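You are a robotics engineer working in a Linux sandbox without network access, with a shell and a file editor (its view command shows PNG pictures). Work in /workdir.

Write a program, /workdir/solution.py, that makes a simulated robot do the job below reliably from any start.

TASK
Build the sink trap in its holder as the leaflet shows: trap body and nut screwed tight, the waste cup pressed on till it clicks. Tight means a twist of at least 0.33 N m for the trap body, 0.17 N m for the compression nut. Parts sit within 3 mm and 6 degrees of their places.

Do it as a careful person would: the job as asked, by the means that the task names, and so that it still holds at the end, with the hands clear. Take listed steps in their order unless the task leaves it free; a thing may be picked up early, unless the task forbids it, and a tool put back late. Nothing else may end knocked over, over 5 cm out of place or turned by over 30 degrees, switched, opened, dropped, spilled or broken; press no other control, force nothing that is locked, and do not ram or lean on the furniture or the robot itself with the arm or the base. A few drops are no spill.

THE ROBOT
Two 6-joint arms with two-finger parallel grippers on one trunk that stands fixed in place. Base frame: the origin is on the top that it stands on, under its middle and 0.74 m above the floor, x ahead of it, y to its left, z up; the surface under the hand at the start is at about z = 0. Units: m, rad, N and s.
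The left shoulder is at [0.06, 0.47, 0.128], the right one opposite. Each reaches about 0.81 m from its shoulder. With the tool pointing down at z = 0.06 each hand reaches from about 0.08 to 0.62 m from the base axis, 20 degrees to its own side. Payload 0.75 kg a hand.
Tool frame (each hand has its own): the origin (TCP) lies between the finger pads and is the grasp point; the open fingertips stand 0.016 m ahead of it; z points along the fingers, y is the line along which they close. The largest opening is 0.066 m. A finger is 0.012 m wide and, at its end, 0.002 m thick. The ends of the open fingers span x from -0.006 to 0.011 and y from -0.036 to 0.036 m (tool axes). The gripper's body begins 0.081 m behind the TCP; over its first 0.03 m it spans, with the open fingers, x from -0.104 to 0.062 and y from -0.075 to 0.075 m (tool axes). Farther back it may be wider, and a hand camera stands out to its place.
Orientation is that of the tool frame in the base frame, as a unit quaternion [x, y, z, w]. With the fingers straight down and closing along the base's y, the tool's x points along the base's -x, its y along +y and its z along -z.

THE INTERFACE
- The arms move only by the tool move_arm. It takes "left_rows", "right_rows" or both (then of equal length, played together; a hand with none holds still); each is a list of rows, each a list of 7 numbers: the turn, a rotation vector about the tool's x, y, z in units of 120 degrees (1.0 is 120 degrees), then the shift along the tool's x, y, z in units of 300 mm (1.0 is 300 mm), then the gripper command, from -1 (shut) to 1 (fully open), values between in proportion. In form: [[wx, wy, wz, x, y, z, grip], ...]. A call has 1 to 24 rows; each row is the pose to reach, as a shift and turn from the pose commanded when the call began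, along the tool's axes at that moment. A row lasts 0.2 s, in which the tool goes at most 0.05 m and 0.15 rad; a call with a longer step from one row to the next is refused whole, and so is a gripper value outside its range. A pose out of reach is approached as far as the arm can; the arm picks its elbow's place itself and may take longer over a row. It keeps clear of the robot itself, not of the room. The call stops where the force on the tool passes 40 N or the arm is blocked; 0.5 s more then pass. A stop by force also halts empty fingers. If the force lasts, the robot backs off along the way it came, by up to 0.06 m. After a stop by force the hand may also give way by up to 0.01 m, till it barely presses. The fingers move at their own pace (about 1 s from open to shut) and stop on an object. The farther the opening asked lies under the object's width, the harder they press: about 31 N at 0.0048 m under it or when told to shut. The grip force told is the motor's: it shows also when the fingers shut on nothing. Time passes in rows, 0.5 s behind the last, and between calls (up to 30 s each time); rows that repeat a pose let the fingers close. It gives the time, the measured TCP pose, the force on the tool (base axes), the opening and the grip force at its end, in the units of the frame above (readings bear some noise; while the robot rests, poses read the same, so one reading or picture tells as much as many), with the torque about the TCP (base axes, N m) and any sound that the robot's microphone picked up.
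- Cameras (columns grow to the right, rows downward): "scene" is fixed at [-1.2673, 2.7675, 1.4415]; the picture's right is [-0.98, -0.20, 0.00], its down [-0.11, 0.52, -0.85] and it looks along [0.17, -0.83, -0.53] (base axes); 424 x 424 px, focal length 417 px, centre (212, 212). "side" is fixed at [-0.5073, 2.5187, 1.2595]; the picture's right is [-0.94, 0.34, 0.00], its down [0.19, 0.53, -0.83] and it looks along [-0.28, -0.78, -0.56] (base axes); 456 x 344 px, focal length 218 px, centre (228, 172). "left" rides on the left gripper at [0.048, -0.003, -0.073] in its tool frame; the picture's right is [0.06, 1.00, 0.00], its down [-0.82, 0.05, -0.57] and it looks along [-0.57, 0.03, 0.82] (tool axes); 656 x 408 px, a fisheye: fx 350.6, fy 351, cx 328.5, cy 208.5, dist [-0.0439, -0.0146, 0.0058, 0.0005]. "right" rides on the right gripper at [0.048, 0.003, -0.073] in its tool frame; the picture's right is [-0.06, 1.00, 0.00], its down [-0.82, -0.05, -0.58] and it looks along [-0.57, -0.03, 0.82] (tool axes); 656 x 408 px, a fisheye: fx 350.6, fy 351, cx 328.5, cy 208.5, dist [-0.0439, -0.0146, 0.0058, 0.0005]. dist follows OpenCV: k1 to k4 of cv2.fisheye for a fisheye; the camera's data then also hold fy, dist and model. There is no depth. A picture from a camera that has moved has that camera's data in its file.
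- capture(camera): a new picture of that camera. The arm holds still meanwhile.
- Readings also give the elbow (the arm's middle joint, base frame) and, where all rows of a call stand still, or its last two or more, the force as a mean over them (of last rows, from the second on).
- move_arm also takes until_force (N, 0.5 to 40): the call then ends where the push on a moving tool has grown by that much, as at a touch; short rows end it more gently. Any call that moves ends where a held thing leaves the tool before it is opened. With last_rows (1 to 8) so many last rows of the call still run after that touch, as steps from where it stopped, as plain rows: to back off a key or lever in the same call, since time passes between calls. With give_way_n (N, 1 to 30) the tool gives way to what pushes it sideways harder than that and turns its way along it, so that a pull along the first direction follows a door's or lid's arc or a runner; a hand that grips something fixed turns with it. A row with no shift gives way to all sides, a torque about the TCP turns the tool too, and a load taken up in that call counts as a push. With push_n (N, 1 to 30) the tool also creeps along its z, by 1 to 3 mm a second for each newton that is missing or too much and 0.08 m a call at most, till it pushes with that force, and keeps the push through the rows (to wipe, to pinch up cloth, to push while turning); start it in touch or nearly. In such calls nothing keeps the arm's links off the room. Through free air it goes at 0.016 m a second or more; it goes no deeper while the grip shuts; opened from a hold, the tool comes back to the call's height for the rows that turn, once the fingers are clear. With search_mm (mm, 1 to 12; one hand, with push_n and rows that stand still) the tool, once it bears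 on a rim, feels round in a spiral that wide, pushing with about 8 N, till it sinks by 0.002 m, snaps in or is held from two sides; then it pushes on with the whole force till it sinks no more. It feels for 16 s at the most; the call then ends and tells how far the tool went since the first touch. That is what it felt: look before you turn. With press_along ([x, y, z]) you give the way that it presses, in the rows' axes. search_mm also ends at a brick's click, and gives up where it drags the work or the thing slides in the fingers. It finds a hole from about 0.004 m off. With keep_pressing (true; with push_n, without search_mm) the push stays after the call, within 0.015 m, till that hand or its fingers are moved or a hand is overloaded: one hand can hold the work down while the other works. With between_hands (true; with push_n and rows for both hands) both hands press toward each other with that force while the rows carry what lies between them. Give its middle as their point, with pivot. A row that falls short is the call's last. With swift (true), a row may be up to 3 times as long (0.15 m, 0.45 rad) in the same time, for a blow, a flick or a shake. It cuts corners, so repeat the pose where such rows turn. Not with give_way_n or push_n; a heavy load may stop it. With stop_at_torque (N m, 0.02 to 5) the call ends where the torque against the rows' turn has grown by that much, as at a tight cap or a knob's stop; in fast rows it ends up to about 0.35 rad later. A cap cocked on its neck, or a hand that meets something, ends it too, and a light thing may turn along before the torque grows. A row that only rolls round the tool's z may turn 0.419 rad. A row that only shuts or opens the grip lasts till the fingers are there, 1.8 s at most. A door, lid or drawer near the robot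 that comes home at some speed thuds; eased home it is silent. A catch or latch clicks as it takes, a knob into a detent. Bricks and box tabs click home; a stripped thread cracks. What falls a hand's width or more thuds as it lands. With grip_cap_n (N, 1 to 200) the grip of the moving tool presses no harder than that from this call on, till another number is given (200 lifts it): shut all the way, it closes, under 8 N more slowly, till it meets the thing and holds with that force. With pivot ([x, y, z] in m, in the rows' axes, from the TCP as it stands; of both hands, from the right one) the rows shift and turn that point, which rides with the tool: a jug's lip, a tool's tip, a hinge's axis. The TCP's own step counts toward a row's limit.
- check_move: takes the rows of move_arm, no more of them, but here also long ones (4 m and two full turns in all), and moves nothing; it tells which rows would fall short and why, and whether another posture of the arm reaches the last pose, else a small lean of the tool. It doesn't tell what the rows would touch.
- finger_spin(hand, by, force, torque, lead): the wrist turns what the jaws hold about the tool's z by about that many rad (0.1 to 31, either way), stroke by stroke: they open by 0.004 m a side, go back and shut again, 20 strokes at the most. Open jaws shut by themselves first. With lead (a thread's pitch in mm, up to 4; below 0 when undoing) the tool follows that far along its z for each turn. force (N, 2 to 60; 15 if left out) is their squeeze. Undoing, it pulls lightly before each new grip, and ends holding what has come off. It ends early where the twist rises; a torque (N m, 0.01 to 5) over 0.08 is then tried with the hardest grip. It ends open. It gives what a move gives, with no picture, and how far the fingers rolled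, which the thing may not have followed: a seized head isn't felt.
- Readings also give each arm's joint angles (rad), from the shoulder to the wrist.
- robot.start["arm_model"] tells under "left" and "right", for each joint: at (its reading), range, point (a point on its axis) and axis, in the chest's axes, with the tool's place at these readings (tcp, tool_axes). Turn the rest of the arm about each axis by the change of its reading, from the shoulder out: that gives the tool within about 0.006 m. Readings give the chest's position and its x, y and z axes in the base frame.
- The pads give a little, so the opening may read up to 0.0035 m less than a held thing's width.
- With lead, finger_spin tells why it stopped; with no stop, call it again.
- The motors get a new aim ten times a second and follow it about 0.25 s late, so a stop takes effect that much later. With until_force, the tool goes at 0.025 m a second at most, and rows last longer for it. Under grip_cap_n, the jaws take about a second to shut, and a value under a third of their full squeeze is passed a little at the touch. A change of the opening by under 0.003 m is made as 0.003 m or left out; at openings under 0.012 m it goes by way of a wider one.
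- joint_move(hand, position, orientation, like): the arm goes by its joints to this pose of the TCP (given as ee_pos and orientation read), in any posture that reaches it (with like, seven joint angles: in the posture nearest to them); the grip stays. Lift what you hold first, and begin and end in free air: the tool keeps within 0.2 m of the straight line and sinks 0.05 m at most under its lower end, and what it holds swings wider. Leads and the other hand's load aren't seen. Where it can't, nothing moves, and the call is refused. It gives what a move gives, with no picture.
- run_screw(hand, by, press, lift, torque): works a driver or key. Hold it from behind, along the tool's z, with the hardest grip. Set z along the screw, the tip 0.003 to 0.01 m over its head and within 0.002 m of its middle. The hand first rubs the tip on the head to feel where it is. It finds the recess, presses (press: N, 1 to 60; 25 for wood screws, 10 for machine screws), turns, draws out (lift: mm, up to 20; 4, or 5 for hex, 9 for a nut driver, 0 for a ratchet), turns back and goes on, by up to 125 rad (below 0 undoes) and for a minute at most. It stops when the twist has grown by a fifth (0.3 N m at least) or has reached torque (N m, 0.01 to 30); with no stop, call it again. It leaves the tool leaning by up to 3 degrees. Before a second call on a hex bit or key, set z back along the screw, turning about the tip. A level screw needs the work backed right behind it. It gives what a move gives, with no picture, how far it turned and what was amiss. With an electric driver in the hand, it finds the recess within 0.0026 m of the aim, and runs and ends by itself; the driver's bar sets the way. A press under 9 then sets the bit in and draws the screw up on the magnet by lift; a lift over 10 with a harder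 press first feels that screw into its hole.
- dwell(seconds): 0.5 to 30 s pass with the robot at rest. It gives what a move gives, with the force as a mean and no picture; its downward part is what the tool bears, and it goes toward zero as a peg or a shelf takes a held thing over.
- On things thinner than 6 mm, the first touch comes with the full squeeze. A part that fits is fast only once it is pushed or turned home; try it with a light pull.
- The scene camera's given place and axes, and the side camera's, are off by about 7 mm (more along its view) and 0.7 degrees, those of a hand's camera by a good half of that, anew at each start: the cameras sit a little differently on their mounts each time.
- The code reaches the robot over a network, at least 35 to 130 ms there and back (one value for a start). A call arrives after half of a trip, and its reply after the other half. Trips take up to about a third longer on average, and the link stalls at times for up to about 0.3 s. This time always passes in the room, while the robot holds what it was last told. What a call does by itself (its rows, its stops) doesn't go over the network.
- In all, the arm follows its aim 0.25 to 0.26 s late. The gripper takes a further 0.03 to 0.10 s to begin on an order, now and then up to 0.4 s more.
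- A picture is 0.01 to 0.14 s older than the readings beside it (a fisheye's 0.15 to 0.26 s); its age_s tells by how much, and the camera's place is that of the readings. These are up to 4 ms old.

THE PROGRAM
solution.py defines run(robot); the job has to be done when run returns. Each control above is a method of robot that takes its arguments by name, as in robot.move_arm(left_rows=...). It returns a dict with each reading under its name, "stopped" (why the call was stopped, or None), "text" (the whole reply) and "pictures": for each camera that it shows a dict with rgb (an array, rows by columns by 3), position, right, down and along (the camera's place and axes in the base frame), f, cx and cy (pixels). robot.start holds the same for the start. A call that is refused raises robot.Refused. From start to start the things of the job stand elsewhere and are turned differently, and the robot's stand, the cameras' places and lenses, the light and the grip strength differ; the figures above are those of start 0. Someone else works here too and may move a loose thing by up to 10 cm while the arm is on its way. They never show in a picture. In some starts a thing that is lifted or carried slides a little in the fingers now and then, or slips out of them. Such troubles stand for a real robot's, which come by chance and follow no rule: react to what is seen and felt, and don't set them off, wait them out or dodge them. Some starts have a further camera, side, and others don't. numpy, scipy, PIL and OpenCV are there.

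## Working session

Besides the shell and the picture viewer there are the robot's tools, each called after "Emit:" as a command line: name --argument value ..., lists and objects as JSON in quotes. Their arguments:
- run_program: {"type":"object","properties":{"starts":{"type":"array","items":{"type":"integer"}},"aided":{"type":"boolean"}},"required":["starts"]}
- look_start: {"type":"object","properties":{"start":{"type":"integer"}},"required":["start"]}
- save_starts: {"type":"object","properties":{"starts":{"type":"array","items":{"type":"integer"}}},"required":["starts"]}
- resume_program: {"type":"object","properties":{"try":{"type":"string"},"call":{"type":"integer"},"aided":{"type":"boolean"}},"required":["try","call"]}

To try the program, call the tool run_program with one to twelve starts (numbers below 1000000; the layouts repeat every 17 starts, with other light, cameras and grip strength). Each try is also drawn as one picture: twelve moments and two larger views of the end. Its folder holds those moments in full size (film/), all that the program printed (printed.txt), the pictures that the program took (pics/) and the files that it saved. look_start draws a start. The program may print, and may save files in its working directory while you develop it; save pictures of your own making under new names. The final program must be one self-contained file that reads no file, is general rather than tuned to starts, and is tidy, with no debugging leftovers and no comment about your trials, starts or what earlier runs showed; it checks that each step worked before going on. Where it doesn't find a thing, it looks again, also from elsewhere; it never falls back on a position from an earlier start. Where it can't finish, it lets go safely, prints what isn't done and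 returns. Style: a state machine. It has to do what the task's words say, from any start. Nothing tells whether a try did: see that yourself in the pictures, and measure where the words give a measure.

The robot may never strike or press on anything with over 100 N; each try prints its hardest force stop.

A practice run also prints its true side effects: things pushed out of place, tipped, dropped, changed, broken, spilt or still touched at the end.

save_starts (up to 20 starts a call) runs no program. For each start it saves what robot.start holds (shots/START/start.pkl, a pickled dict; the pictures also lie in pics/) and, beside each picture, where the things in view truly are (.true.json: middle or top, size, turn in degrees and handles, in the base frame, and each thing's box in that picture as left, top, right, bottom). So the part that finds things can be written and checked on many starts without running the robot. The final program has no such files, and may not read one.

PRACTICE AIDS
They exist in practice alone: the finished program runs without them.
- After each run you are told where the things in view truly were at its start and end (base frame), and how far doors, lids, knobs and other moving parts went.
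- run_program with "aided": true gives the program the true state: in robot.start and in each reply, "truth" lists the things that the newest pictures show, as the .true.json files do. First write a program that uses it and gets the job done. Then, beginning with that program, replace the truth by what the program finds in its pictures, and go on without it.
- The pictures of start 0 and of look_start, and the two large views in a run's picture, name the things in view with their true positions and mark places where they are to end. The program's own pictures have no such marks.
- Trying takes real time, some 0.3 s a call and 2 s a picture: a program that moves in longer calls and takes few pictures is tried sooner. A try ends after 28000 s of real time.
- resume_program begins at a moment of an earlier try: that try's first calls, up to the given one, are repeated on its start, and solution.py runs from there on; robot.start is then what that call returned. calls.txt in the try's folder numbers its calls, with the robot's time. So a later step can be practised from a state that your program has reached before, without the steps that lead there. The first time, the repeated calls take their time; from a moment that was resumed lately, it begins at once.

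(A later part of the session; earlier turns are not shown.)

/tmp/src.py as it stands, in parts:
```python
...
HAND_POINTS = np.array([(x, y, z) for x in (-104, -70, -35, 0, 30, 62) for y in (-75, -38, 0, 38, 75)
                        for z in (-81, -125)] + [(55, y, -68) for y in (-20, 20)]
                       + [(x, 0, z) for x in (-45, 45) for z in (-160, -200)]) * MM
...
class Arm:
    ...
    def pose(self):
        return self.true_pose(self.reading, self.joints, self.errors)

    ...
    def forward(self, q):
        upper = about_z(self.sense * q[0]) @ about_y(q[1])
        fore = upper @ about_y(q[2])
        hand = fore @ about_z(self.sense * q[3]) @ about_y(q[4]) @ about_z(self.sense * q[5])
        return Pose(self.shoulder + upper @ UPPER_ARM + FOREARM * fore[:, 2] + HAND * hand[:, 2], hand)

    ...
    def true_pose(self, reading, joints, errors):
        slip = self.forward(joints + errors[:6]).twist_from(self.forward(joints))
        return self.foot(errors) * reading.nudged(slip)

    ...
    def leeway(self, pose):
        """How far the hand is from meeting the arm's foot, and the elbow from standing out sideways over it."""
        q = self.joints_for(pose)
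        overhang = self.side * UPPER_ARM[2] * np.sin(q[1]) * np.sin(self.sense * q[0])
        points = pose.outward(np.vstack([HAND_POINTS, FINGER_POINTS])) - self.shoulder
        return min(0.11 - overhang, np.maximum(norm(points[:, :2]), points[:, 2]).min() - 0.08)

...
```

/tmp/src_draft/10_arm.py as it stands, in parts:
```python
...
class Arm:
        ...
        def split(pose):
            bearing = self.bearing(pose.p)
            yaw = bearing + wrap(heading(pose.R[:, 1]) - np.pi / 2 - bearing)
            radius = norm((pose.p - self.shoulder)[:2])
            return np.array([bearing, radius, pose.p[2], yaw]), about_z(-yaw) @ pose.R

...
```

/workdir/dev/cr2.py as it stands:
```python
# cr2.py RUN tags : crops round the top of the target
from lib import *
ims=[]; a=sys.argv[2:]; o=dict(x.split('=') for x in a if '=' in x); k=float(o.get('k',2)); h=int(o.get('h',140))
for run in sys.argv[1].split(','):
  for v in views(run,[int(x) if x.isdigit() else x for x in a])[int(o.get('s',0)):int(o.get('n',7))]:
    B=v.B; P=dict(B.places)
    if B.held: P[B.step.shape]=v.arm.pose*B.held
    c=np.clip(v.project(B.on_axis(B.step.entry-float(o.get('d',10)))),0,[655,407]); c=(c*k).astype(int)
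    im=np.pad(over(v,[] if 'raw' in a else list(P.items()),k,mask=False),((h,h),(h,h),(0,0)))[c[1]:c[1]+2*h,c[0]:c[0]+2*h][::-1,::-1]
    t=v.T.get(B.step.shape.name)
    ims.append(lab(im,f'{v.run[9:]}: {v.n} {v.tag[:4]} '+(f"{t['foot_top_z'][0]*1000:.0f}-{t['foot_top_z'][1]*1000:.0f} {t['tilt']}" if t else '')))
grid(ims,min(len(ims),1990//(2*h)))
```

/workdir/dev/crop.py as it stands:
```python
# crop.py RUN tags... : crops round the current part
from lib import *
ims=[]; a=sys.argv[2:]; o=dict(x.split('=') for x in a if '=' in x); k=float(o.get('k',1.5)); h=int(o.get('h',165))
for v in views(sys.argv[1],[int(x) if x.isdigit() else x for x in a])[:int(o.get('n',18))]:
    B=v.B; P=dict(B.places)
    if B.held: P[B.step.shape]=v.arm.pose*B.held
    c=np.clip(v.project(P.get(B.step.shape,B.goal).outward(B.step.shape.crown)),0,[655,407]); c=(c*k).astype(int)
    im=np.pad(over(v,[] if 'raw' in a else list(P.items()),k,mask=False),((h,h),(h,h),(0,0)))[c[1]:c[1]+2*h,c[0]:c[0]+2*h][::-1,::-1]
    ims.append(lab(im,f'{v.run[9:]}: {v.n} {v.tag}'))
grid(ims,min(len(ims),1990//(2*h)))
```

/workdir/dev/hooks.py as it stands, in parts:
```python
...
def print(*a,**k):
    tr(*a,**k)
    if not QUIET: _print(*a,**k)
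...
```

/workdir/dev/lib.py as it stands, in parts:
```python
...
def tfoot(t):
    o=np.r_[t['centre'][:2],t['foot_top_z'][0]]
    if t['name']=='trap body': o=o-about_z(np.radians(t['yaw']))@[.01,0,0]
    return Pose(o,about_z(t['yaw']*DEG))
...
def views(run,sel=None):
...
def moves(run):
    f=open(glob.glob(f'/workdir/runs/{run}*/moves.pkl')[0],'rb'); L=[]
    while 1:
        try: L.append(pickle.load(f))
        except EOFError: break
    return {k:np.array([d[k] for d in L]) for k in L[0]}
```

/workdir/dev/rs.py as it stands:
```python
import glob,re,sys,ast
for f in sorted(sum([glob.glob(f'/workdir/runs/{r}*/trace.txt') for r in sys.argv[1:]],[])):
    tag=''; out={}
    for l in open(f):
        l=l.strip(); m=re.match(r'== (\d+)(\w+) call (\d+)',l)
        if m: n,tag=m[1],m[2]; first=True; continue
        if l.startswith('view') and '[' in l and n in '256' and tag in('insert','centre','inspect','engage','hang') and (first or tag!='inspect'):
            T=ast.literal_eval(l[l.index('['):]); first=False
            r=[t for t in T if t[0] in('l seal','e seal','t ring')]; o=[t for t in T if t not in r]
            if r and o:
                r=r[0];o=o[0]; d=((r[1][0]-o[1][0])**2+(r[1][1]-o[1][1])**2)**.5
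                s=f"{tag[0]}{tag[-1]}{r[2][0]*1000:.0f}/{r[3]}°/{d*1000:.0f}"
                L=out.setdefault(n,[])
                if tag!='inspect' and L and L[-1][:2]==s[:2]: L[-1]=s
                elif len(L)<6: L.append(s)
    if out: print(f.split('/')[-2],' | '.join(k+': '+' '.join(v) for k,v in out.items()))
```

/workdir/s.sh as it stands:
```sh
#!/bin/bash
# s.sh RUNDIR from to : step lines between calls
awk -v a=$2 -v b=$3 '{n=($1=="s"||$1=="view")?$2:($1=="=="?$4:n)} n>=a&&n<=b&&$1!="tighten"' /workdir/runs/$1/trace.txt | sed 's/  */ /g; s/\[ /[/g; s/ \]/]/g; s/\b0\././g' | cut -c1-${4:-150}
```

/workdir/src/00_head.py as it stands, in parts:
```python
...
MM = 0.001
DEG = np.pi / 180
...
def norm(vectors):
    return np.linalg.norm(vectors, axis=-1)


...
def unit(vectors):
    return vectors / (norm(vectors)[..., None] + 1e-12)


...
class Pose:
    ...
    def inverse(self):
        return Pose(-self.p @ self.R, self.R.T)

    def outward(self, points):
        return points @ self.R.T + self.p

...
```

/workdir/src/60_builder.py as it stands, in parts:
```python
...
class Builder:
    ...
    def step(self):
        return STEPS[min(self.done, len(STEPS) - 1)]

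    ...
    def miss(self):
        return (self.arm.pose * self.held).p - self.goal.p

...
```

```bash
cd /workdir && ./e.sh 036 700; python3 dev/rs.py 036
```

```text
##### 036_start100 7give692 <1inse133> held .0117 .16 [-10 .1 11.7 .3 -2.7 .1] <1insp173> inspect .44 80 [.5 -2 -.1] .7 -36 <3loca238> locate .47 522 [-.2 0 2.2 0 0 -.7] -125 <3scre287> stroke [.9 1.3 -4.5] -70 .5 .07 .0406 stroke [.5 .4 5.6] -70 -.4 .07 .0394 <6inse587> held .0394 .33 [.7 .3 -1.4 .6 -.1 -.2] <7pick623> #624 right hand out of reach, approached as far as the arm can: row 18 (row 18: the arm would meet the robot's body; short by .019 #626 right hand out of reach, approached as far as the arm can: row 1 (row 1: the arm would meet the robot's body; short by .019 m compression nut, pick: out of reach <7loca628> #629 right hand out of reach, approached as far as the arm can: row 11 (row 11: the arm would mee
##### 036_start101 10fini1126 <0inse81> twist 5 -.7 <1inse156> held .0118 .15 [-10.6 -.7 -2.2 .6 -12.1 .2] <3alig285> target .47 27 [-.3 -3.6 .9] <3inse295> miss [.3 2.7 .1] <6pick607> held .0388 .54 [-6.1 1.4 -3.2 4 -4.5 -.1] <6inse633> twist 5 3.0 twist -5 3.1 twist 10 3.0 twist -10 3.0 twist 15 3.1 thrust ring, insert: row 1 steps farther than a row can; nothing moved <6reco681> held .0386 .22 [.1 0 -2.8 -1.4 -10.1 .5] <6inse697> twist 5 6.3 twist -5 6.2 twist 10 3.1 twist -10 3.2 twist 15 3.1 twist -15 3.2 held .0386 .25 [-.9 -.2 1.5 1.9 -4.9 .2] miss [-.1 -.5 3.2] <7loca763> locate .64 324 [5.2 -2.8 .7 0 -0 -0] 0 <7alig789> held .0496 .58 [.7 .1 6.1 -.8 -.2 1.2] target .24 46 [1.6 .1 .3] <7inse791> held .0496 .24 [-
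##### 036_start102 10fini1005 <1inse146> held .0119 .2 [-6.7 0 8.6 .3 -.5 .1] <3alig286> target .61 27 [0 2.3 -.5] <4inse497> miss [-1.7 -2.2 .3] <6inse602> held .0399 .28 [.7 .2 -1.4 .8 .5 -.3] <10fini1005> The sink trap is built.
##### 036_start103 2give435 <1inse143> held .012 .22 [-5.6 .6 9.4 .1 .9 .6] <2insp249> inspect .11 154 [-1.2 -.5 5.4] 1.9 -54 hung .24 47 <2insp285> inspect .16 125 [-.4 6.7 4.2] 1.4 -54 hung .18 32 <2sear289> search None #308 heard: thud, thud search (np.float64(.44), array([336.55, 135.63,   5.17])) <2loca316> locate .41 261 [.5 .5 .3 -0 0 -0] 0 <2sear320> search (np.float64(.61), array([336.58, 135.55,   5.7 ])) <2loca333> locate .43 261 [.5 .4 -.7 -0 0 0] 0 <2sear337> search (np.float64(.61), array([336.39, 135.47,   6.35])) <2loca350> locate .4 261 [.5 .4 -.9 -0 0 0] 0 <2sear354> search (np.float64(.62), array([336.49, 135.57,   6.8 ])) <2loca367> locate .43 261 [.4 .3 -1.7 -0 0 -0] 0 <2sear371> search (np.float64
##### 036_start104 10fini1508 <1inse135> held .0115 .21 [-10.1 0 -3.5 -0 -12 .6] <2insp229> inspect .46 110 [1.3 -.7 .2] 6.0 -29 hung .74 20 <3scre331> stroke [2.1 3 -2.4] -70 5.6 .08 .0396 stroke [2.3 .2 4] -69 .6 .07 .0403 stroke [1.6 .7 6.1] -69 1.5 .08 .0392 <4alig484> target .41 35 [-3.2 -.8 -2.2] <4inse492> twist 5 30.2 twist -5 30.1 twist 10 1.0 miss [2.3 3 1] <4rele541> #542 right hand out of reach, approached as far as the arm can: row 1 (row 1: the arm can't take that pose from this posture; shor <5insp678> inspect .05 97 [4.8 -5.2 11.4] .7 39 hung .7 33 <5insp719> inspect .06 95 [-3.8 -3.5 10.9] .8 39 hung .7 48 <6pick762> held .04 .63 [-6.5 -.9 6.6 .2 3.6 -.2] <6inse783> twist 5 20.1 twist -5 13.5 twist 10 11
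##### 036_start105 2give583 <1inse133> held .0119 .19 [-5.6 .7 8.1 -.1 .2 0] <2insp232> inspect .25 216 [-1.9 -.1 12.6] 4.8 -99 hung .78 17 <2insp274> inspect .38 196 [.6 -.1 8.8] 3.5 -99 hung .75 10 <2insp317> inspect .37 198 [.6 -0 9.5] 1.8 -99 hung .78 10 <2insp364> inspect .4 197 [.3 0 8.7] 5.6 -99 hung .79 10 <2insp408> hung .8 10 <2insp452> inspect .39 200 [.5 -.3 9.4] 2.6 -99 hung .8 10 <2insp496> inspect .41 197 [.6 -.3 9.5] 1.6 -99 hung .79 10 <2insp540> inspect .39 197 [.4 -.1 9.8] 1.9 -99 hung .8 10 <2give583> Not done: bowl seal, trap body, inlet pipe, pipe seal, thrust ring, compression nut, waste cup, strainer basket
##### 036_start106 7give717 <1inse150> held .0117 .16 [-21.8 1.2 3.5 .7 -24.1 .2] miss [.3 -1.4 2.5] <3loca271> locate .12 528 [6.6 -6.7 -3.4 0 0 32.9] 5 <3sear275> search (np.float64(.47), array([327.96, 459.24,  -.23])) <3scre344> stroke [3.5 2.5 .1] -71 -.5 .06 .0406 <5cent555> target .39 50 [-.1 .7 .4] <6inse621> held .0396 .26 [.6 .2 -2.2 3 -3 0] <7loca659> locate .49 316 [.2 1 -3.8 0 -0 -0] 0 <7pick663> pick right lean 40 .3 141 [1.4 -5.9 0] compression nut, pick: it is no longer there <7loca668> #669 right hand out of reach, approached as far as the arm can: row 18 (row 18: the arm would meet the robot's body; short by .002 <7pick672> pick right lean 15 .31 160 [.9 -1.5 0] compression nut, pick: it is no longer 
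##### 036_start107 10fini1073 <1inse141> held .0119 .15 [-.2 -1.3 5.1 1.8 3.4 0] <1insp184> inspect .43 80 [1.3 -.2 -.6] .5 20 <5insp589> inspect .06 71 [3 4.8 4.5] .2 40 hung .8 12 <6inse657> held .0398 .29 [1.1 -.6 13.4 -1 18.9 .6] <7pick696> TIGHTWAY [6.3 29.4 20.6] <7inse717> held .0506 .33 [.3 -0 -1.2 -.4 .9 -.5] <7scre763> stroke [-3.2 -1.1 -.6] -71 -.1 .06 .0517 stroke [-3.5 -1.1 -1.6] -72 -.2 .05 .0518 <7insp834> inspect .45 180 [-.1 -.6 -2.1] .7 56 <10fini1073> The sink trap is built.
036_start100 2: ce83/2°/1 it71/0°/1 | 5: ce183/3°/2 it144/0°/1 | 6: it153/2°/1 it152/0°/0
036_start101 2: ce84/2°/1 it71/0°/1 | 5: ce184/1°/1 it144/0°/1 | 6: it155/1°/0 it152/0°/0
036_start102 2: ce84/1°/0 it71/0°/1 | 5: ce181/6°/1 it144/0°/1 | 6: it152/2°/1 it152/0°/1
036_start103 2: ce84/2°/1 it99/14°/6 it169/13°/6
036_start104 2: ce82/4°/2 it67/20°/2 it71/0°/0 | 5: ce181/7°/2 it169/33°/4 it163/48°/6 it144/0°/1 | 6: it159/5°/1 it152/0°/0
036_start105 2: ce85/0°/1 it68/18°/1 it71/11°/0 it71/11°/0 it71/11°/0 it72/10°/0
036_start106 2: ce85/2°/1 it71/0°/1 | 5: ce182/2°/1 it144/0°/0 | 6: it153/1°/1 it152/0°/0
036_start107 2: ce84/1°/1 it71/0°/1 | 5: ce184/3°/1 it171/12°/0 it144/0°/0 | 6: it152/2°/1 it152/0°/1
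```

```bash
cd /workdir && ./c.sh 036_start103 2 'locate|pick|held|h\.|target' | cut -c1-500; ./s.sh 036_start103 214 246 120; cd dev; python3 cr2.py 036_start103,036_start104,036_start105 2centre 2inspect raw k=1.3 d=0; cp /tmp/a.png /tmp/b.png;  python3 cr2.py 036_start104,036_start107 5centre 5inspect raw k=1.5 d=0 n=7; python3 -c "
import cv2,numpy as np
a,b=cv2.imread('/tmp/b.png'),cv2.imread('/tmp/a.png'); cv2.imwrite('/tmp/a.png',np.vstack([a,b]))"
```

```text
##### 036_start103
[2] LOC184 PIC188 CAR205 ALI207 CEN208 miss [-.8 .7 -5.5] 3 5.0 miss [-.6 -.1 -3] 2 .8 REL239 INS249 inspect .11 154 [-1.2 -.5 5.4] 1.9 -54 hung .24 47 PRE253 straddle right 0 0 -2 press -.4 [-3.4 -4.3 -15.2] [-3.3 -6.8 -.3] INS285 inspect .16 125 [-.4 6.7 4.2] 1.4 -54 hung .18 32 SEA289 search None #308 move_arm: heard: thud, thud search (np.float64(.44), array([336.55, 135.63,   5.17])) LOC316 SEA320 search (np.float64(.61), array([336.58, 135.55,   5.7 ])) LOC333 SEA337 search (np.float64(.61
 s 214 [-.4 . -1.1] [.4 -. .1] [5.9 -11.7 1.6]
 view 215 [('p bowl', [.288, -.025], [.025, .087], 0, -46.0), ('l seal', [.288, -.025], [.087, .095], 2, -140.0)]
held .0023 .83 [-.02 .06 .31 .44 -.11 -.4]
target .7 101 [-.04 -.05 -.]
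 s 216 [-.3 .4 1.8] [.1 .3 .3] [5.6 -12.6 2.4]
 s 217 [.1 .5 1.9] [.1 .3 .1] [4.9 -10.5 1.7]
 s 218 [.1 .5 1.9] [. .2 .1] [4.8 -10.2 1.4]
 s 219 [.3 . 1.9] [-.1 .3 .1] [2.9 -5.8 1.1]
 s 220 [.1 -.5 .8] [-.1 .2 .1] [4.3 -9.5 .8]
 s 221 [-. -.5 .8] [-.1 .2 .1] [3.8 -8.8 1.8]
 s 222 [.1 -. 1.1] [.1 -.1 -.2] [-4.4 7.7 -3.3]
 s 223 [.2 -. 1.1] [.1 -.1 -.2] [2.8 -5.9 1.6]
 s 224 [. -.6 .7] [.1 -.1 .1] [4. -9.3 3.4]
 s 225 [. -.6 .7] [.1 -.1 .1] [4.2 -8.2 3.6]
 s 226 [-.6 .1 -2.1] [.2 -.1 .2] [6.8 -13.3 5.]
 view 227 [('p bowl', [.289, -.025], [.025, .087], 0, -46.0), ('l seal', [.288, -.025], [.082, .088], 1, -140.0)]
held .0023 .68 [.23 -.13 .01 .34 2.44 -.22]
target .7 95 [-.05 -.44 .11]
miss [-.77 .68 -5.46] 3 5.0
 s 228 [.4 -.3 -5.6] [-.1 .1 .] [5.5 -11.8 .7]
 s 229 [-.3 .9 -3.3] [.1 .2 .] [-.2 .6 -2.7]
 s 230 [.3 -.3 .3] [-.1 .1 -.] [-4.9 10.9 -2.3]
 s 231 [-.3 -.1 2.5] [2. 1.2 -.1] [-3.6 9.8 -3.1]
 s 232 [-.2 -.5 1.] [2. 1.2 -.2] [3. -6.6 2.1]
 s 233 [.7 .9 -1.9] [2.4 .9 -.2] [3.9 -8.9 2.4]
 s 234 [.7 .2 -.1] [2.1 .9 .2] [2.4 -5.2 .6]
 s 235 [.4 .1 1.9] [2.1 .9 .1] [-3.4 8.5 -3.3]
 s 236 [-.1 .1 -.9] [2.1 1. .1] [3.6 -8.5 2.8]
 view 237 [('p bowl', [.288, -.025], [.025, .087], 0, -47.0), ('l seal', [.288, -.026], [.087, .094], 1, -140.0)]
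held .0023 .82 [-.28 .12 .25 -.17 -2.76 -.88]
target .71 100 [-.37 .22 -.24]
 s 238 [-.4 -.2 .5] [. -.2 .5] [2.7 -5. .8]
 view 239 [('p bowl', [.288, -.025], [.025, .087], 0, -47.0), ('l seal', [.287, -.025], [.084, .091], 2, -141.0)]
held .0023 .57 [-.19 -.1 .11 -1.41 1.36 -.51]
target .71 95 [-.22 -.05 -.09]
miss [-.56 -.1 -3.] 2 .8
== 2release call 239 t 283.4
 s 241 [3.8 1.4 -16.8] [.1 -.2 .5] [-1.3 2.7 -2.]
 s 242 [4.2 .9 -14.5] [-.1 -.2 .5] [2.9 -9. .9]
 s 243 [1.7 1.2 -14.1] [.1 -.1 .2] [-.6 1.7 -4.]
 s 244 [.6 .4 -9.8] [. . .1] [-1. 4. -1.2]
 s 245 [.5 -.1 -7.2] [-.2 -.1 -.] [-4.3 9.2 -3.]
 s 246 [-.4 -.1 -4.5] [-.1 -.1 -.1] [-5.4 11.6 -3.8]
```

View /tmp/a.png

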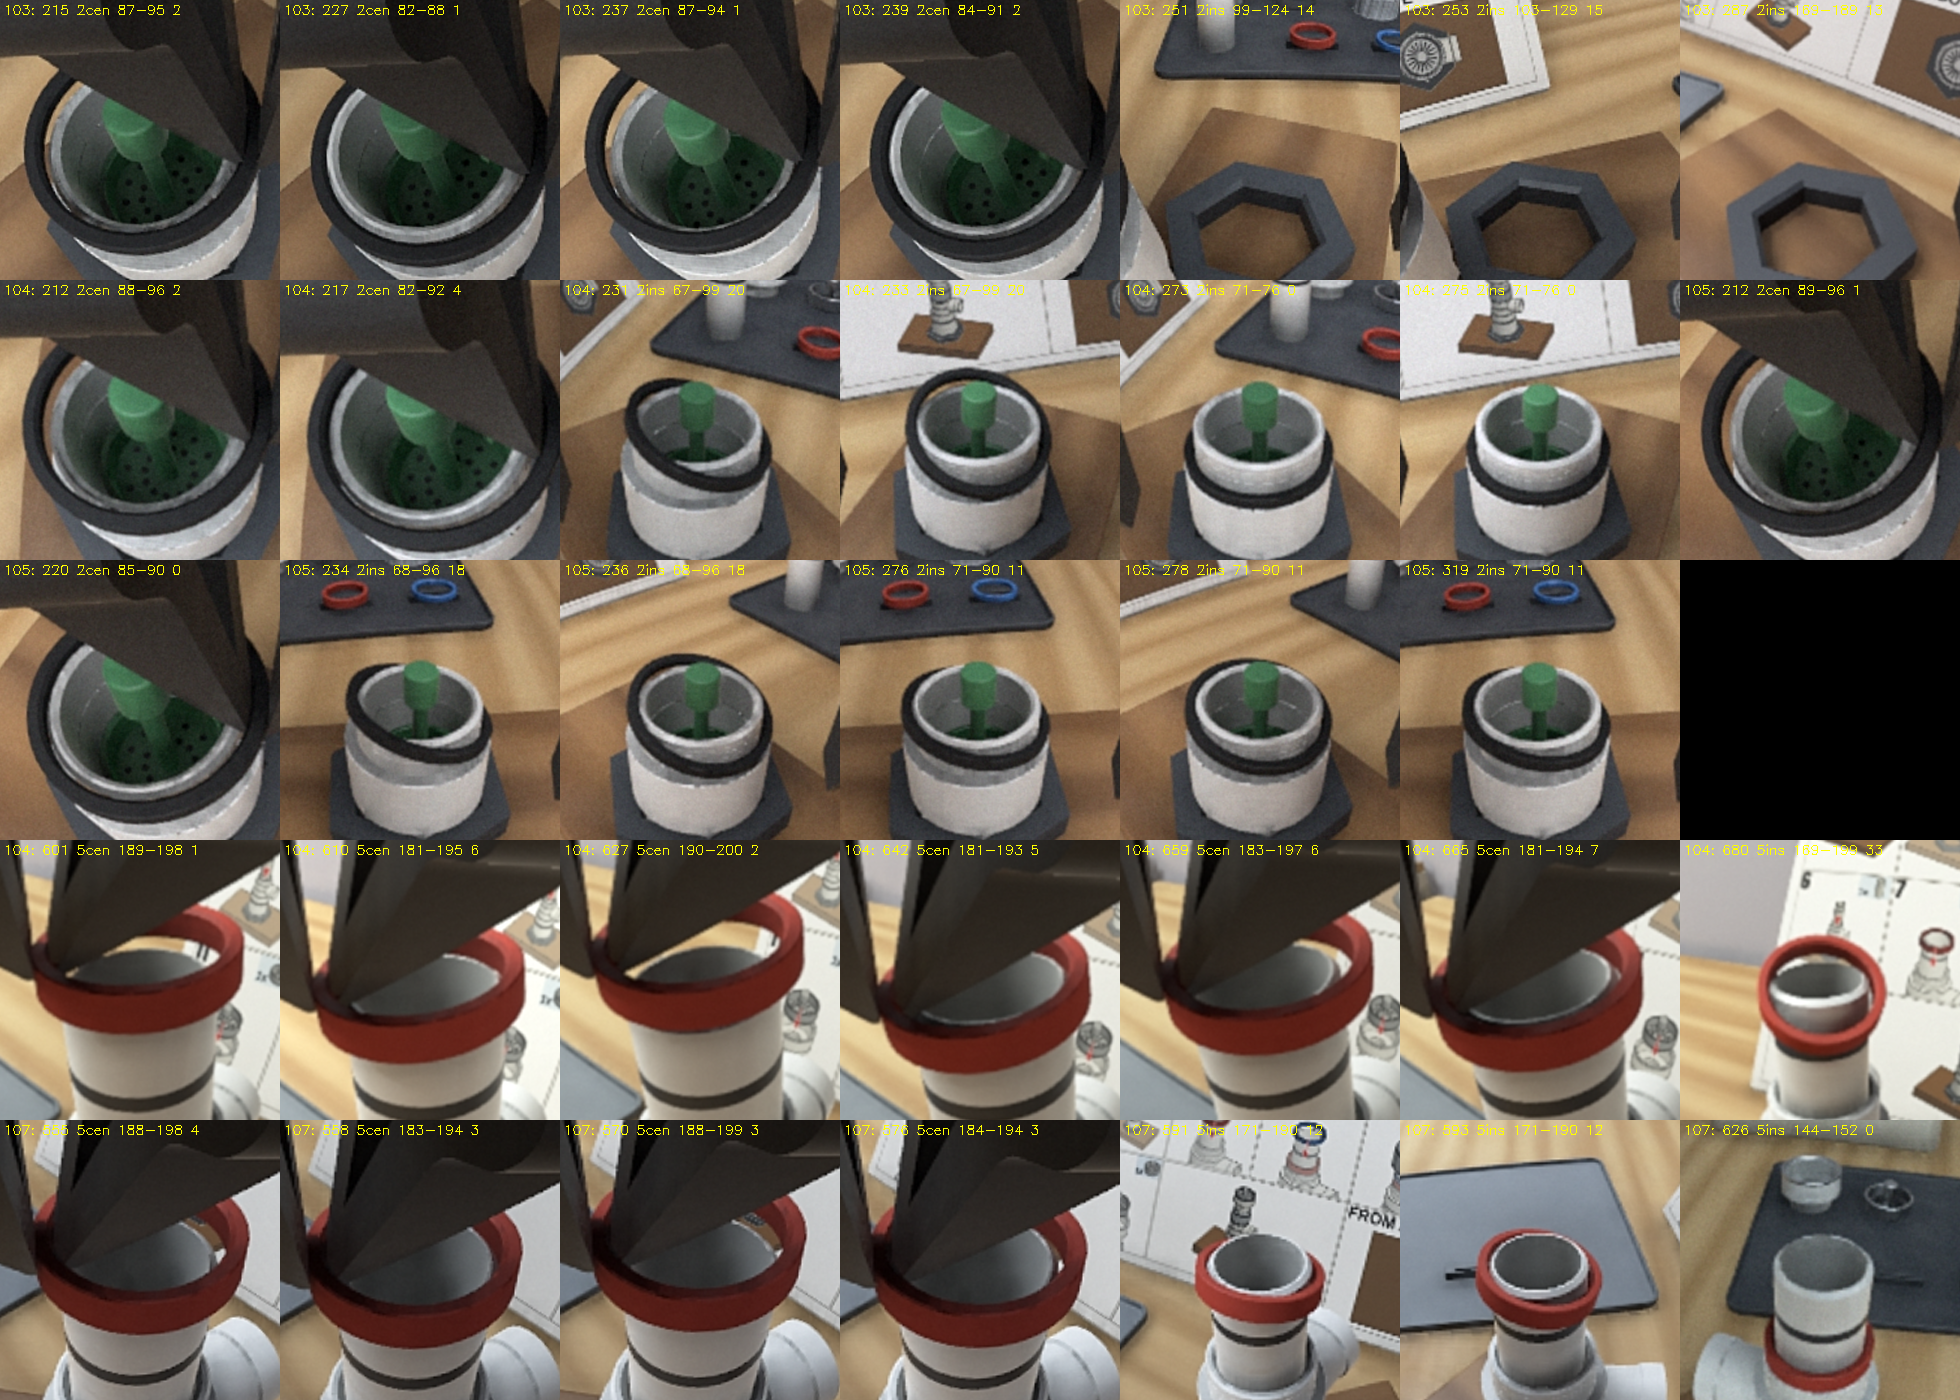

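```bash
cd /workdir/dev; cat > rt.py <<'E'
from lib import *
import os
for d in sorted(sum([glob.glob(f'/workdir/runs/{r}*/') for r in sys.argv[1:]],[])):
  r=d.split('/')[-2]; W=[v for v in views(r,lambda d:d['tag'][:1] in '25' and d['tag'][1:] in('centre','insert','inspect')) if v.run==r]
  if not W: continue
  m=moves(r); print(r,end=' ')
  for v,w in zip(W,W[1:]):
    if v.tag[1:]!='inspect' and w.tag==v.tag[0]+'inspect' and v.B.step.shape.name in w.T:
        B=v.B; st=B.step; c=B.held.inverse().outward(np.array([[-1.18,0,15.9],[8.57,0,15.9]])*MM)[:,2]/MM; T=v.T[st.shape.name]
        z=np.mean(T['foot_top_z'])*1000-round(st.shape.height/MM+.3)/2-st.entry; i=list(m['n']).index(v.n+1)
        out=unit((v.arm.pose.p-(v.arm.pose*B.held).p)@v.arm.pose.R[:,1:2]*v.arm.pose.R[:,1])
        print(f"| {v.tag[0]} tips {c.round(1)} z {z:.1f} est {B.miss[2]/MM:.1f} out {B.miss@out/MM:.1f} moved {((m['p'][i]-m['p'][i-1])@out/MM):.1f} -> {w.T[st.shape.name]['tilt']}",end=' ')
  print()
E
python3 rt.py 021 023 027_start10 029 036
```

```text
021_start0 | 2 tips [2.4 2.2] z -1.5 est -1.9 out -0.6 moved 0.3 -> 0 
021_start11 | 2 tips [1.9 2. ] z 0.0 est -0.8 out -0.9 moved 0.2 -> 17 | 5 tips [3.1 3.3] z -2.0 est -2.9 out 0.4 moved 2.4 -> 0 
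021_start8 | 2 tips [-1.  -0.9] z 1.5 est 0.6 out 0.9 moved 5.1 -> 17 | 5 tips [5.3 3.1] z -1.0 est -2.6 out 0.7 moved 0.2 -> 0 
023_start11 | 5 tips [1.8 1.9] z -1.0 est -1.9 out -0.2 moved 5.6 -> 0 
027_start10 | 2 tips [1.5 1.4] z 0.0 est -0.7 out -0.2 moved 0.1 -> 0 | 5 tips [1.5 0.7] z -0.5 est -1.0 out 0.8 moved 4.6 -> 17 
029_start0 | 2 tips [0.9 0.8] z 1.0 est 0.4 out 0.2 moved -0.1 -> 14 | 5 tips [5.5 1.7] z 1.5 est -0.9 out 0.0 moved 0.4 -> 23 
029_start1 | 2 tips [1.6 1.7] z 1.5 est 0.7 out -0.2 moved 0.3 -> 0 | 5 tips [2.  2.1] z 0.5 est -0.3 out 0.3 moved -0.5 -> 0 
029_start15 | 2 tips [1. 1.] z 2.0 est 0.8 out 0.7 moved 0.5 -> 0 | 5 tips [4.1 0.5] z 1.0 est -0.6 out -0.6 moved 2.7 -> 24 
029_start3 | 2 tips [1.1 1.2] z -0.5 est -0.6 out -0.0 moved 0.4 -> 0 | 5 tips [3.8 1.7] z -1.0 est -1.5 out -0.4 moved 4.5 -> 0 
029_start4 | 2 tips [2.2 1.9] z 1.5 est 1.0 out 0.2 moved 0.1 -> 16 
029_start6 | 2 tips [1.7 1.8] z 2.0 est 1.2 out -0.1 moved -0.0 -> 0 | 5 tips [4.  1.1] z 1.0 est -0.6 out -0.9 moved 0.5 -> 24 
036_start100 | 2 tips [2.6 2.6] z -2.5 est -3.5 out -0.9 moved 5.2 -> 0 | 5 tips [8.1 4.2] z -3.0 est -5.2 out 0.9 moved 5.2 -> 0 
036_start101 | 2 tips [1.1 1.1] z -2.0 est -2.8 out 0.7 moved 4.7 -> 0 | 5 tips [3.3 3.4] z -2.5 est -3.4 out 0.5 moved 5.5 -> 0 
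036_start102 | 2 tips [1.8 1.8] z -2.5 est -2.3 out 0.0 moved 5.2 -> 0 | 5 tips [7.7 3.8] z -3.0 est -5.2 out -0.5 moved 3.0 -> 0 
036_start103 | 2 tips [1.4 1.6] z -2.0 est -2.7 out 0.3 moved 6.1 -> 14 
036_start104 | 2 tips [1.6 1.7] z -2.5 est -5.5 out 0.5 moved 4.4 -> 20 | 5 tips [8.6 4.1] z -3.5 est -5.2 out -0.1 moved 5.4 -> 33 
036_start105 | 2 tips [1.7 1.7] z -2.0 est -2.8 out 0.3 moved 3.0 -> 18 
036_start106 | 2 tips [1.3 1.1] z -1.0 est -1.4 out 0.2 moved 4.4 -> 0 | 5 tips [4.5 4.1] z -4.0 est -4.9 out 0.5 moved 5.4 -> 0 
036_start107 | 2 tips [1.8 1.7] z -2.0 est -2.5 out 0.1 moved 5.6 -> 0 | 5 tips [6.7 2.8] z -2.0 est -2.7 out -0.2 moved 4.8 -> 12 
```

```bash
cd /workdir; ./c.sh 036_start100 7 | cut -c1-900; ./c.sh 036_start106 7 | cut -c1-500; ./c.sh 036_start101 '6|7|8' 'stroke|twist|\d|straddle'| cut -c1-1300;  ./c.sh 036_start104 '4|6|7|8' 'stroke|\d|straddle'| cut -c1-1300
```

```text
##### 036_start100
[7] LOC619 locate .57 321 [.4 .3 -.4 0 0 -0] 0 PIC623 #624 move_arm: right hand out of reach, approached as far as the arm can: row 18 (row 18: the arm would meet the robot's body; short by .019 m and .07 rad) pick right lean 25 .66 156 [.8 -.3 0] #626 move_arm: right hand out of reach, approached as far as the arm can: row 1 (row 1: the arm would meet the robot's body; short by .019 m and .0 rad) compression nut, pick: out of reach REC626 LOC628 #629 move_arm: right hand out of reach, approached as far as the arm can: row 11 (row 11: the arm would meet the robot's body; short by .003 m and .0 rad) locate .54 322 [-.3 0 -.6 -0 0 0] 0 PIC632 #633 move_arm: right hand out of reach, approached as far as the arm can: row 18 (row 18: the arm would meet the robot's body; short by .018 m and .07 rad) pick right lean 25 .58 159 [1.7 -.2 0] #635 move_arm: right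 hand out of reach, approached as fa

##### 036_start106
[7] LOC659 locate .49 316 [.2 1 -3.8 0 -0 -0] 0 PIC663 pick right lean 40 .3 141 [1.4 -5.9 0] compression nut, pick: it is no longer there REC666 LOC668 #669 move_arm: right hand out of reach, approached as far as the arm can: row 18 (row 18: the arm would meet the robot's body; short by .002 m and .157 rad) locate .5 319 [-0 -.1 1.1 0 -0 0] 0 PIC672 pick right lean 15 .31 160 [.9 -1.5 0] compression nut, pick: it is no longer there REC674 LOC676 locate .49 317 [-.2 -.4 .9 0 -0 -0] 0 PIC680 pick

##### 036_start101
[6] LOC603 locate .63 181 [.3 .5 -.7 0 -0 -0] 0 PIC607 pick right lean 0 .62 95 [-.1 -.3 0] held .0388 .54 [-6.1 1.4 -3.2 4 -4.5 -.1] CAR626 ALI628 h.52 target .52 79 [-.4 -0 -.1] INS633 thrust ring, insert: row 1 steps farther than a row can; nothing moved REC681 held .0386 .22 [.1 0 -2.8 -1.4 -10.1 .5] CAR692 ALI694 h.56 target .58 66 [-.7 .2 -0] INS697 held .0386 .25 [-.9 -.2 1.5 1.9 -4.9 .2] miss [-.1 -.5 3.2] REL746 INS759 inspect .65 96 [.3 .6 -.6] 3.4 9
[7] LOC763 locate .64 324 [5.2 -2.8 .7 0 -0 -0] 0 PIC767 pick right lean 0 .68 166 [.3 .3 -0] h.61 CAR787 ALI789 held .0496 .58 [.7 .1 6.1 -.8 -.2 1.2] target .24 46 [1.6 .1 .3] INS791 held .0496 .24 [-9 0 -3.1 -.1 -14.7 -.1] miss [.1 .1 -.3] REL813 INS824 inspect .66 179 [-.1 .4 5.1] .3 87 SCR828 #878 move_arm: stopped in row 7 (right hand): the torque grew by the amount asked INS889 inspect .59 177 [.7 1 -1.2] .6 87 TIG893 hard 32.8 .0505 [-1.7 .4 -1] turned [-1.3 -.7 -2.5 -10] .05 [2.2 4.7 15] INS954 inspect .63 181 [.5 .8 -1.4] .8 87
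[8] LOC958 locate .52 410 [4.7 -.3 -0 0 0 -0] 0 PIC962 pick right lean 0 .56 179 [-.4 -.3 0] h.53 CAR984 ALI986 h.47 target .5 20 [.2 .2 .1] INS992 h.49 miss [-.5 .1 -.7] REL1005 INS1015 inspect .5 393 [.6 -.1 1] .6 -31 PRE1019 #1043 move_arm: heard: snap press 1.0 [-.6 0 -.2] [-5.2 -7.7 17.3] INS1057 inspect .52 393 [-0 -.5 0] .5 -31

##### 036_start104
[4] LOC454 locate .58 235 [-.1 .2 -.1 -0 -0 0] 0 PIC459 pick right lean 35 .63 118 [.4 0 0] held .031 .58 [-2.3 -.1 1.1 -2.3 .7 -.6] CAR482 ALI484 h.72 target .41 35 [-3.2 -.8 -2.2] INS492 twist 5 30.2 twist -5 30.1 twist 10 1.0 held .0306 .48 [-2 -.7 1.7 .4 -.3 -.7] miss [2.3 3 1] REL541 #542 move_arm: right hand out of reach, approached as far as the arm can: row 1 (row 1: the arm can't take that pose from this posture; short by .0 m and .052 rad) INS561 inspect .62 166 [-2.3 -.5 -.7] 1.1 20
[6] LOC757 locate .61 178 [.1 .1 -.3 0 -0 0] 0 PIC762 pick right lean 35 .62 89 [.2 .5 0] held .04 .63 [-6.5 -.9 6.6 .2 3.6 -.2] CAR777 ALI779 h.64 target .64 79 [.1 -.6 -.6] INS783 twist 5 20.1 twist -5 13.5 twist 10 11.0 twist -10 11.0 thrust ring, insert: row 1 steps farther than a row can; nothing moved REC827 held .0385 .14 [7.1 1.1 14.8 .7 24.1 -.9] CAR843 ALI845 held .0385 .25 [-1.9 0 12.8 -2.5 -12.3 1.6] target .19 61 [2.6 -1.6 .6] INS850 twist 5 10.2 twist -5 10.2 twist 10 10.3 twist -10 10.5 thrust ring, insert: row 1 steps farther than a row can; nothing moved REC891 held .0385 .16 [7.1 1.5 15 .4 24.8 -.5] CAR907 ALI909 held .0385 .29 [-2 -.2 14.2 -1.6 -12 1] target .29 55 [-0 -.2 -.4] INS914 twist 5 44.0 twist -5 43.7 twist 10 43.7 twist -10 43.9 thrust ring, insert: row 1 steps farther than a row can; nothing moved REC942 held .0385 .21 [-2.1 -.4 12.7 -.7 -13.5 .4] CAR959 ALI961 held .0385 .26 [-1.9 -.3 15.3 -1.5 -9 1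] target .56 60 [.8 -.1 .9] INS971 twist 5 8.4 twist -5 8.4 twist 10 8.2 twist -10 8.2 twist 15 8.1 thrust ring, insert: row 1 steps farther than a row can; nothing moved REC1017 held .0385 .21 [-1.3 -.4 3.1 1.1 -23.3 -.6] CAR1032 ALI1034 held .0385 .26 [-2.5 -.3 15.9 -1.6 -9 1.1] target .57 58 [.8 -.2 .7] INS1036 twist 5 42.5 twist -5 42.7 twist 10 42.8
[7] LOC1149 locate .57 305 [.4 .6 .2 -0 -0 0] 0 PIC1153 pick right lean 35 .63 141 [1.2 .3 0] h.77 CAR1168 ALI1170 h.77 target .72 46 [.6 -.1 .4] INS1171 h.39 miss [1.1 1.4 -.3] REL1194 INS1206 inspect .63 180 [.5 .8 5.3] .4 56 SCR1210 #1270 move_arm: stopped in row 8 (left hand): the torque grew by the amount asked INS1281 inspect .44 164 [1.4 -.1 -2.3] .4 56 TIG1285 hard 31.9 .0511 [-1.3 1.1 1.4] turned [-1.4 1 -.7 -5.2] .0511 [-5.4 5.5 10.8] INS1338 inspect .42 162 [1.6 -.4 -2.4] .0 56
[8] LOC1342 locate .54 396 [.3 .5 -.3 -0 0 -0] 0 PIC1347 pick right lean 35 .55 186 [.2 .1 0] held .0569 .6 [-3.5 1.2 2.5 -.2 .6 -.3] CAR1368 ALI1370 h.52 target .66 51 [.4 .2 .5] INS1373 h.57 miss [-.2 -.5 -1.8] REL1384 INS1392 inspect .6 365 [.4 .1 .8] 1.0 58 PRE1396 #1429 move_arm: heard: snap press 2.0 [.7 -.1 -.9] [-6.9 7.3 18.3] INS1437 inspect .54 392 [2.2 -1.1 -1.4] 1.8 58
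```

```bash
cd /workdir/dev; python3 crop.py '036_start10[014]' 6pick 6align 6insert k=1.3 h=140 n=14; cp /tmp/a.png /tmp/b.png; python3 crop.py '036_start106' 7locate 7pick k=1.3 h=140 n=7;  cat > st.py <<'E'
import cv2,numpy as np
a,b=cv2.imread('/tmp/b.png'),cv2.imread('/tmp/a.png'); w=max(a.shape[1],b.shape[1])
cv2.imwrite('/tmp/a.png',np.vstack([np.pad(x,((0,0),(0,w-x.shape[1]),(0,0))) for x in (a,b)]))
E
python3 st.py
```

```text
(no output)
```

View /tmp/a.png

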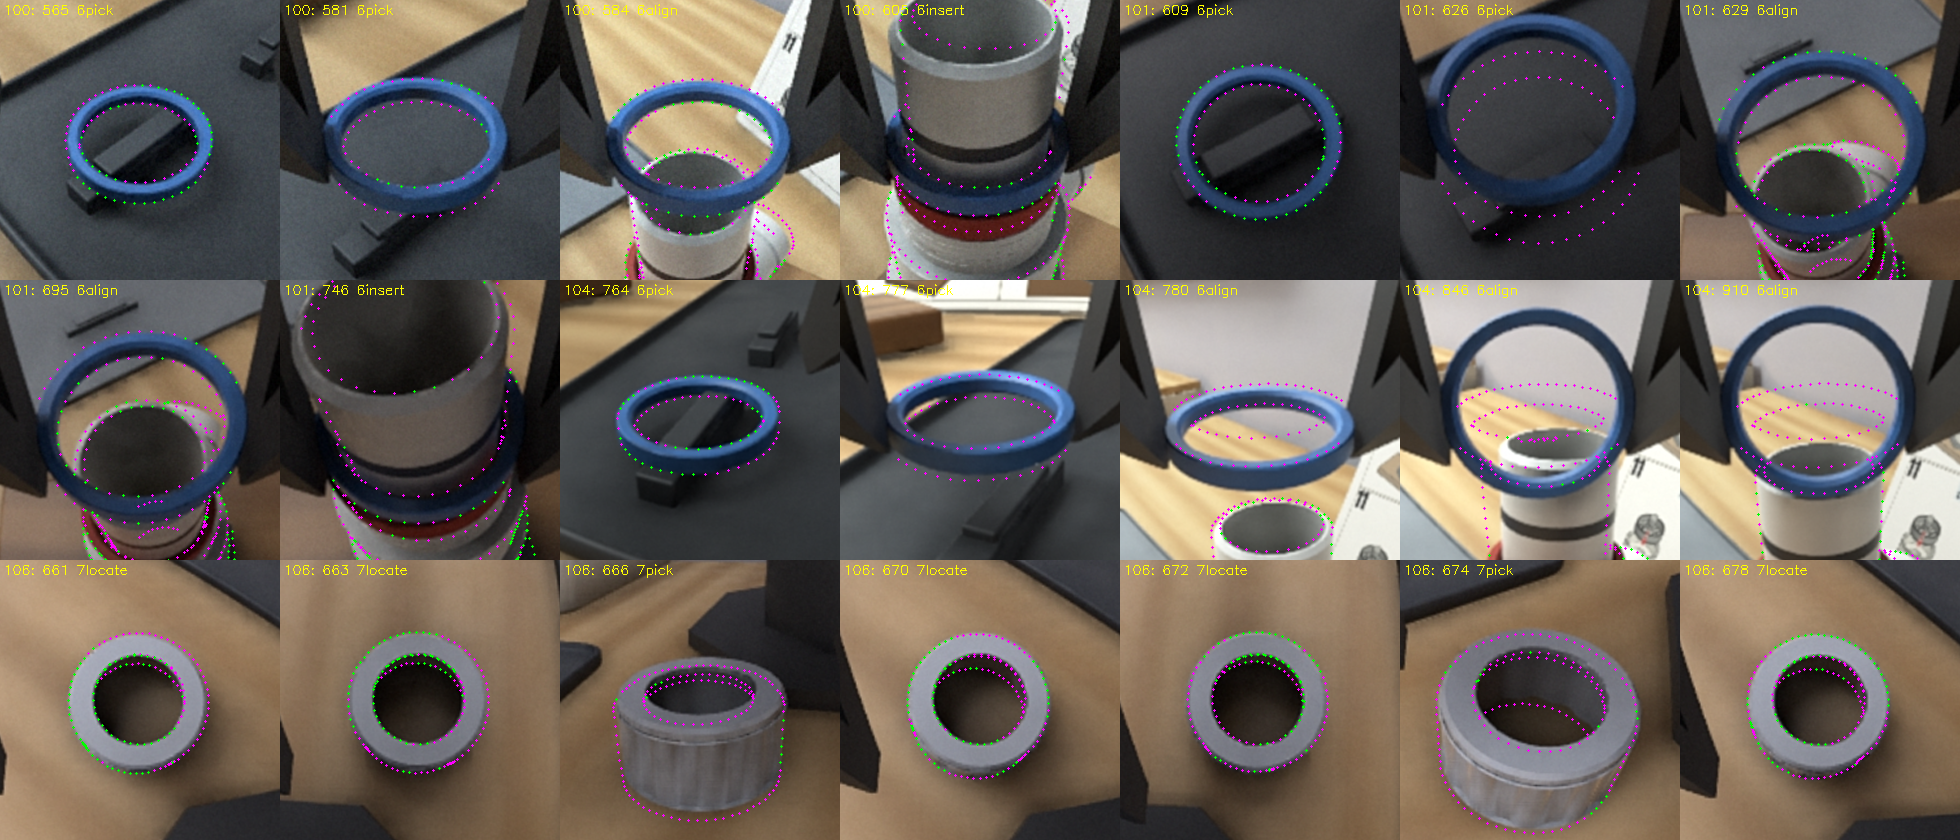

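```bash
cd /workdir; grep -h "out of reach, " runs/036*/trace.txt | sed 's/approached as far as the arm can//; s/move_arm: //' | cut -c1-150 | awk 'NR<4||NR>22' | head -20; cd dev; cat > q.py <<'E'
from lib import *
for r,ns in (('036_start100',(624,625,626,629)),('036_start106',(669,)),('036_start104',(540,542))):
    m=moves(r); v=views(r,lambda d:ns[0]-3<=d['n']<ns[0]+9)[0]; a=v.B.arms[1]
    print(r,a.shoulder,(a.errors[:6]/DEG).round(1),a.errors[6:9]/MM)
    for n in ns:
        if n in m['n']:
            i=list(m['n']).index(n); P=a.forward(m['qc'][i]); T=a.true_pose(P,m['qc'][i],a.errors)
            pts=P.outward(HAND_POINTS)-a.shoulder; k=np.argmin(np.maximum(norm(pts[:,:2]),pts[:,2]))
            print(n,(m['qc'][i]/DEG).round(),P.p.round(3),round(a.leeway(T),3),HAND_POINTS[k],pts[k].round(3))
E
python3 q.py
```

```text
   #624 right hand out of reach, : row 18 (row 18: the arm would meet the robot's body; short by 0.019 m and 0.07 rad)
   #626 right hand out of reach, : row 1 (row 1: the arm would meet the robot's body; short by 0.019 m and 0.0 rad)
   #629 right hand out of reach, : row 11 (row 11: the arm would meet the robot's body; short by 0.003 m and 0.0 rad)
   #669 right hand out of reach, : row 18 (row 18: the arm would meet the robot's body; short by 0.002 m and 0.157 rad)
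   #702 right hand out of reach, : row 7 (row 7: joint 5 at its end (1 is at the shoulder); short by 0.005 m and 0.0 rad)
   #703 right hand out of reach, : row 1 (row 1: joint 5 at its end (1 is at the shoulder); short by 0.015 m and 0.105 rad)
   #707 right hand out of reach, : row 1 (row 1: joint 5 at its end (1 is at the shoulder); short by 0.007 m and 0.017 rad)
   #709 right hand out of reach, : row 1 (row 1: joint 5 at its end (1 is at the shoulder); short by 0.004 m and 0.0 rad)
   #711 right hand out of reach, : row 1 (row 1: joint 5 at its end (1 is at the shoulder); short by 0.005 m and 0.017 rad)
   #713 right hand out of reach, : row 1 (row 1: joint 5 at its end (1 is at the shoulder); short by 0.004 m and 0.035 rad)
   #715 right hand out of reach, : row 1 (row 1: joint 5 at its end (1 is at the shoulder); short by 0.004 m and 0.035 rad)
   #717 right hand out of reach, : row 1 (row 1: joint 5 at its end (1 is at the shoulder); short by 0.004 m and 0.017 rad)
036_start100 [ 0.06   -0.4699  0.1279] [ 1.7  0.3 -0.6 -3.4 -3.1  0.7] [-3.0777  1.8538 -0.4784]
624 [ 74. -22. 150. -23.  67. 121.] [ 0.167 -0.36   0.063] 0.0 [ 0.    -0.075 -0.081] [0.039 0.075 0.015]
626 [ 72. -23. 146. -21.  74. 117.] [ 0.167 -0.356  0.083] -0.0 [ 0.    -0.075 -0.081] [0.042 0.082 0.039]
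629 [ 38. -26. 143.   8.  81.  16.] [ 0.145 -0.37   0.098] 0.01 [ 0.062 -0.075 -0.081] [0.08  0.016 0.064]
036_start106 [ 0.0601 -0.47    0.1281] [-0.  -0.3 -1.1  0.9  1.9  1.9] [-1.4111 -0.2052 -4.3893]
669 [ 63. -24. 143.   5.  80.  13.] [ 0.105 -0.346  0.093] 0.001 [ 0.062 -0.038 -0.081] [0.052 0.076 0.062]
036_start104 [ 0.0599 -0.47    0.1281] [-0.4  0.1 -0.2  0.8  2.6  0.8] [ 2.5513  1.4898 -0.3982]
540 [ 57.  32.  65.   5.  44. -13.] [0.398 0.065 0.158] 0.243 [ 0.045  0.    -0.2  ] [0.266 0.391 0.157]
542 [ 57.  32.  65.   5.  44. -13.] [0.398 0.065 0.158] 0.243 [ 0.045  0.    -0.2  ] [0.266 0.391 0.157]
```

```bash
cd /workdir; grep -l check_move runs/*/calls.txt | head -3; grep -h -i "check_move" runs/*/trace.txt runs/*/printed.txt | head -3 | cut -c1-300; grep -n check_move dev/*.py | head -3 | cut -c1-300; cd dev; python3 - <<'E'
from lib import *
m=moves('036_start106')
for i in range(len(m['n'])):
    if 693<m['n'][i]<710: print(m['n'][i],m['tag'][i],m['rows'][i],(m['qc'][i]/DEG).round(),(m['qj'][i]/DEG).round(),m['p'][i].round(3))
E
cd ..; ./c.sh 036_start106 7 | cut -c500-1300
```

```text
runs/022_start11/calls.txt
dev/e4.py:10:        rep=rb.r.check_move(right_rows=rows([pose])); out.append((pose.p,pose.R,q,rep['text']))
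694 7pick 1 [ 91.   3. 142. -17.  68. 158.] [ 88.   6. 139. -17.  72. 164.] [ 0.118 -0.323  0.021]
695 7pick 2 [ 91.   3. 142. -17.  68. 158.] [ 88.   6. 139. -17.  72. 164.] [ 0.118 -0.323  0.02 ]
696 7pick 1 [ 91.   1. 141. -17.  69. 158.] [ 88.   6. 139. -17.  72. 164.] [ 0.119 -0.323  0.022]
697 7pick 1 [ 91.   1. 141. -17.  70. 158.] [ 88.   5. 139. -17.  73. 164.] [ 0.118 -0.323  0.025]
698 7pick 1 [ 91.   0. 141. -17.  70. 157.] [ 88.   5. 139. -17.  74. 163.] [ 0.118 -0.323  0.028]
699 7pick 1 [ 91.  -0. 141. -17.  71. 157.] [ 88.   4. 139. -17.  74. 163.] [ 0.118 -0.323  0.03 ]
700 7pick 5 [ 88.   1. 138. -17.  78. 162.] [ 86.   5. 136. -17.  82. 167.] [ 0.125 -0.33   0.048]
703 7carry 30 [68.  5. 91. -2. 43. -2.] [ 86. -11. 111. -20. 125. 163.] [ 0.12  -0.32   0.253]
704 7carry 2 [68.  5. 93. -2. 41. -2.] [ 86. -11. 112. -20. 124. 163.] [ 0.122 -0.32   0.247]
707 7recover 1 [ 86. -11. 112. -20. 125. 163.] [ 86. -11. 112. -20. 125. 163.] [ 0.121 -0.322  0.251]
708 7recover 1 [ 86. -12. 111. -20. 126. 162.] [ 86. -11. 111. -20. 125. 162.] [ 0.122 -0.322  0.253]
709 7recover 1 [ 86. -11. 111. -20. 126. 163.] [ 86. -11. 111. -20. 125. 162.] [ 0.122 -0.322  0.253]


k right lean 40 .62 141 [.1 -1.8 0] h.66 CAR701 #702 move_arm: right hand out of reach, approached as far as the arm can: row 7 (row 7: joint 5 at its end (1 is at the shoulder); short by .005 m and .0 rad) #703 move_arm: right hand out of reach, approached as far as the arm can: row 1 (row 1: joint 5 at its end (1 is at the shoulder); short by .015 m and .105 rad) ALI704 h.68 target .0 0 [-1.3 .4 -1.4] compression nut, align: row 1 steps farther than a row can; nothing moved REC706 #707 move_arm: right hand out of reach, approached as far as the arm can: row 1 (row 1: joint 5 at its end (1 is at the shoulder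); short by .007 m and .017 rad) compression nut, recover: out of reach REC707 #709 move_arm: right hand out of reach, approached as far as the arm can: row 1 (row 1: joint 5 at its end
```

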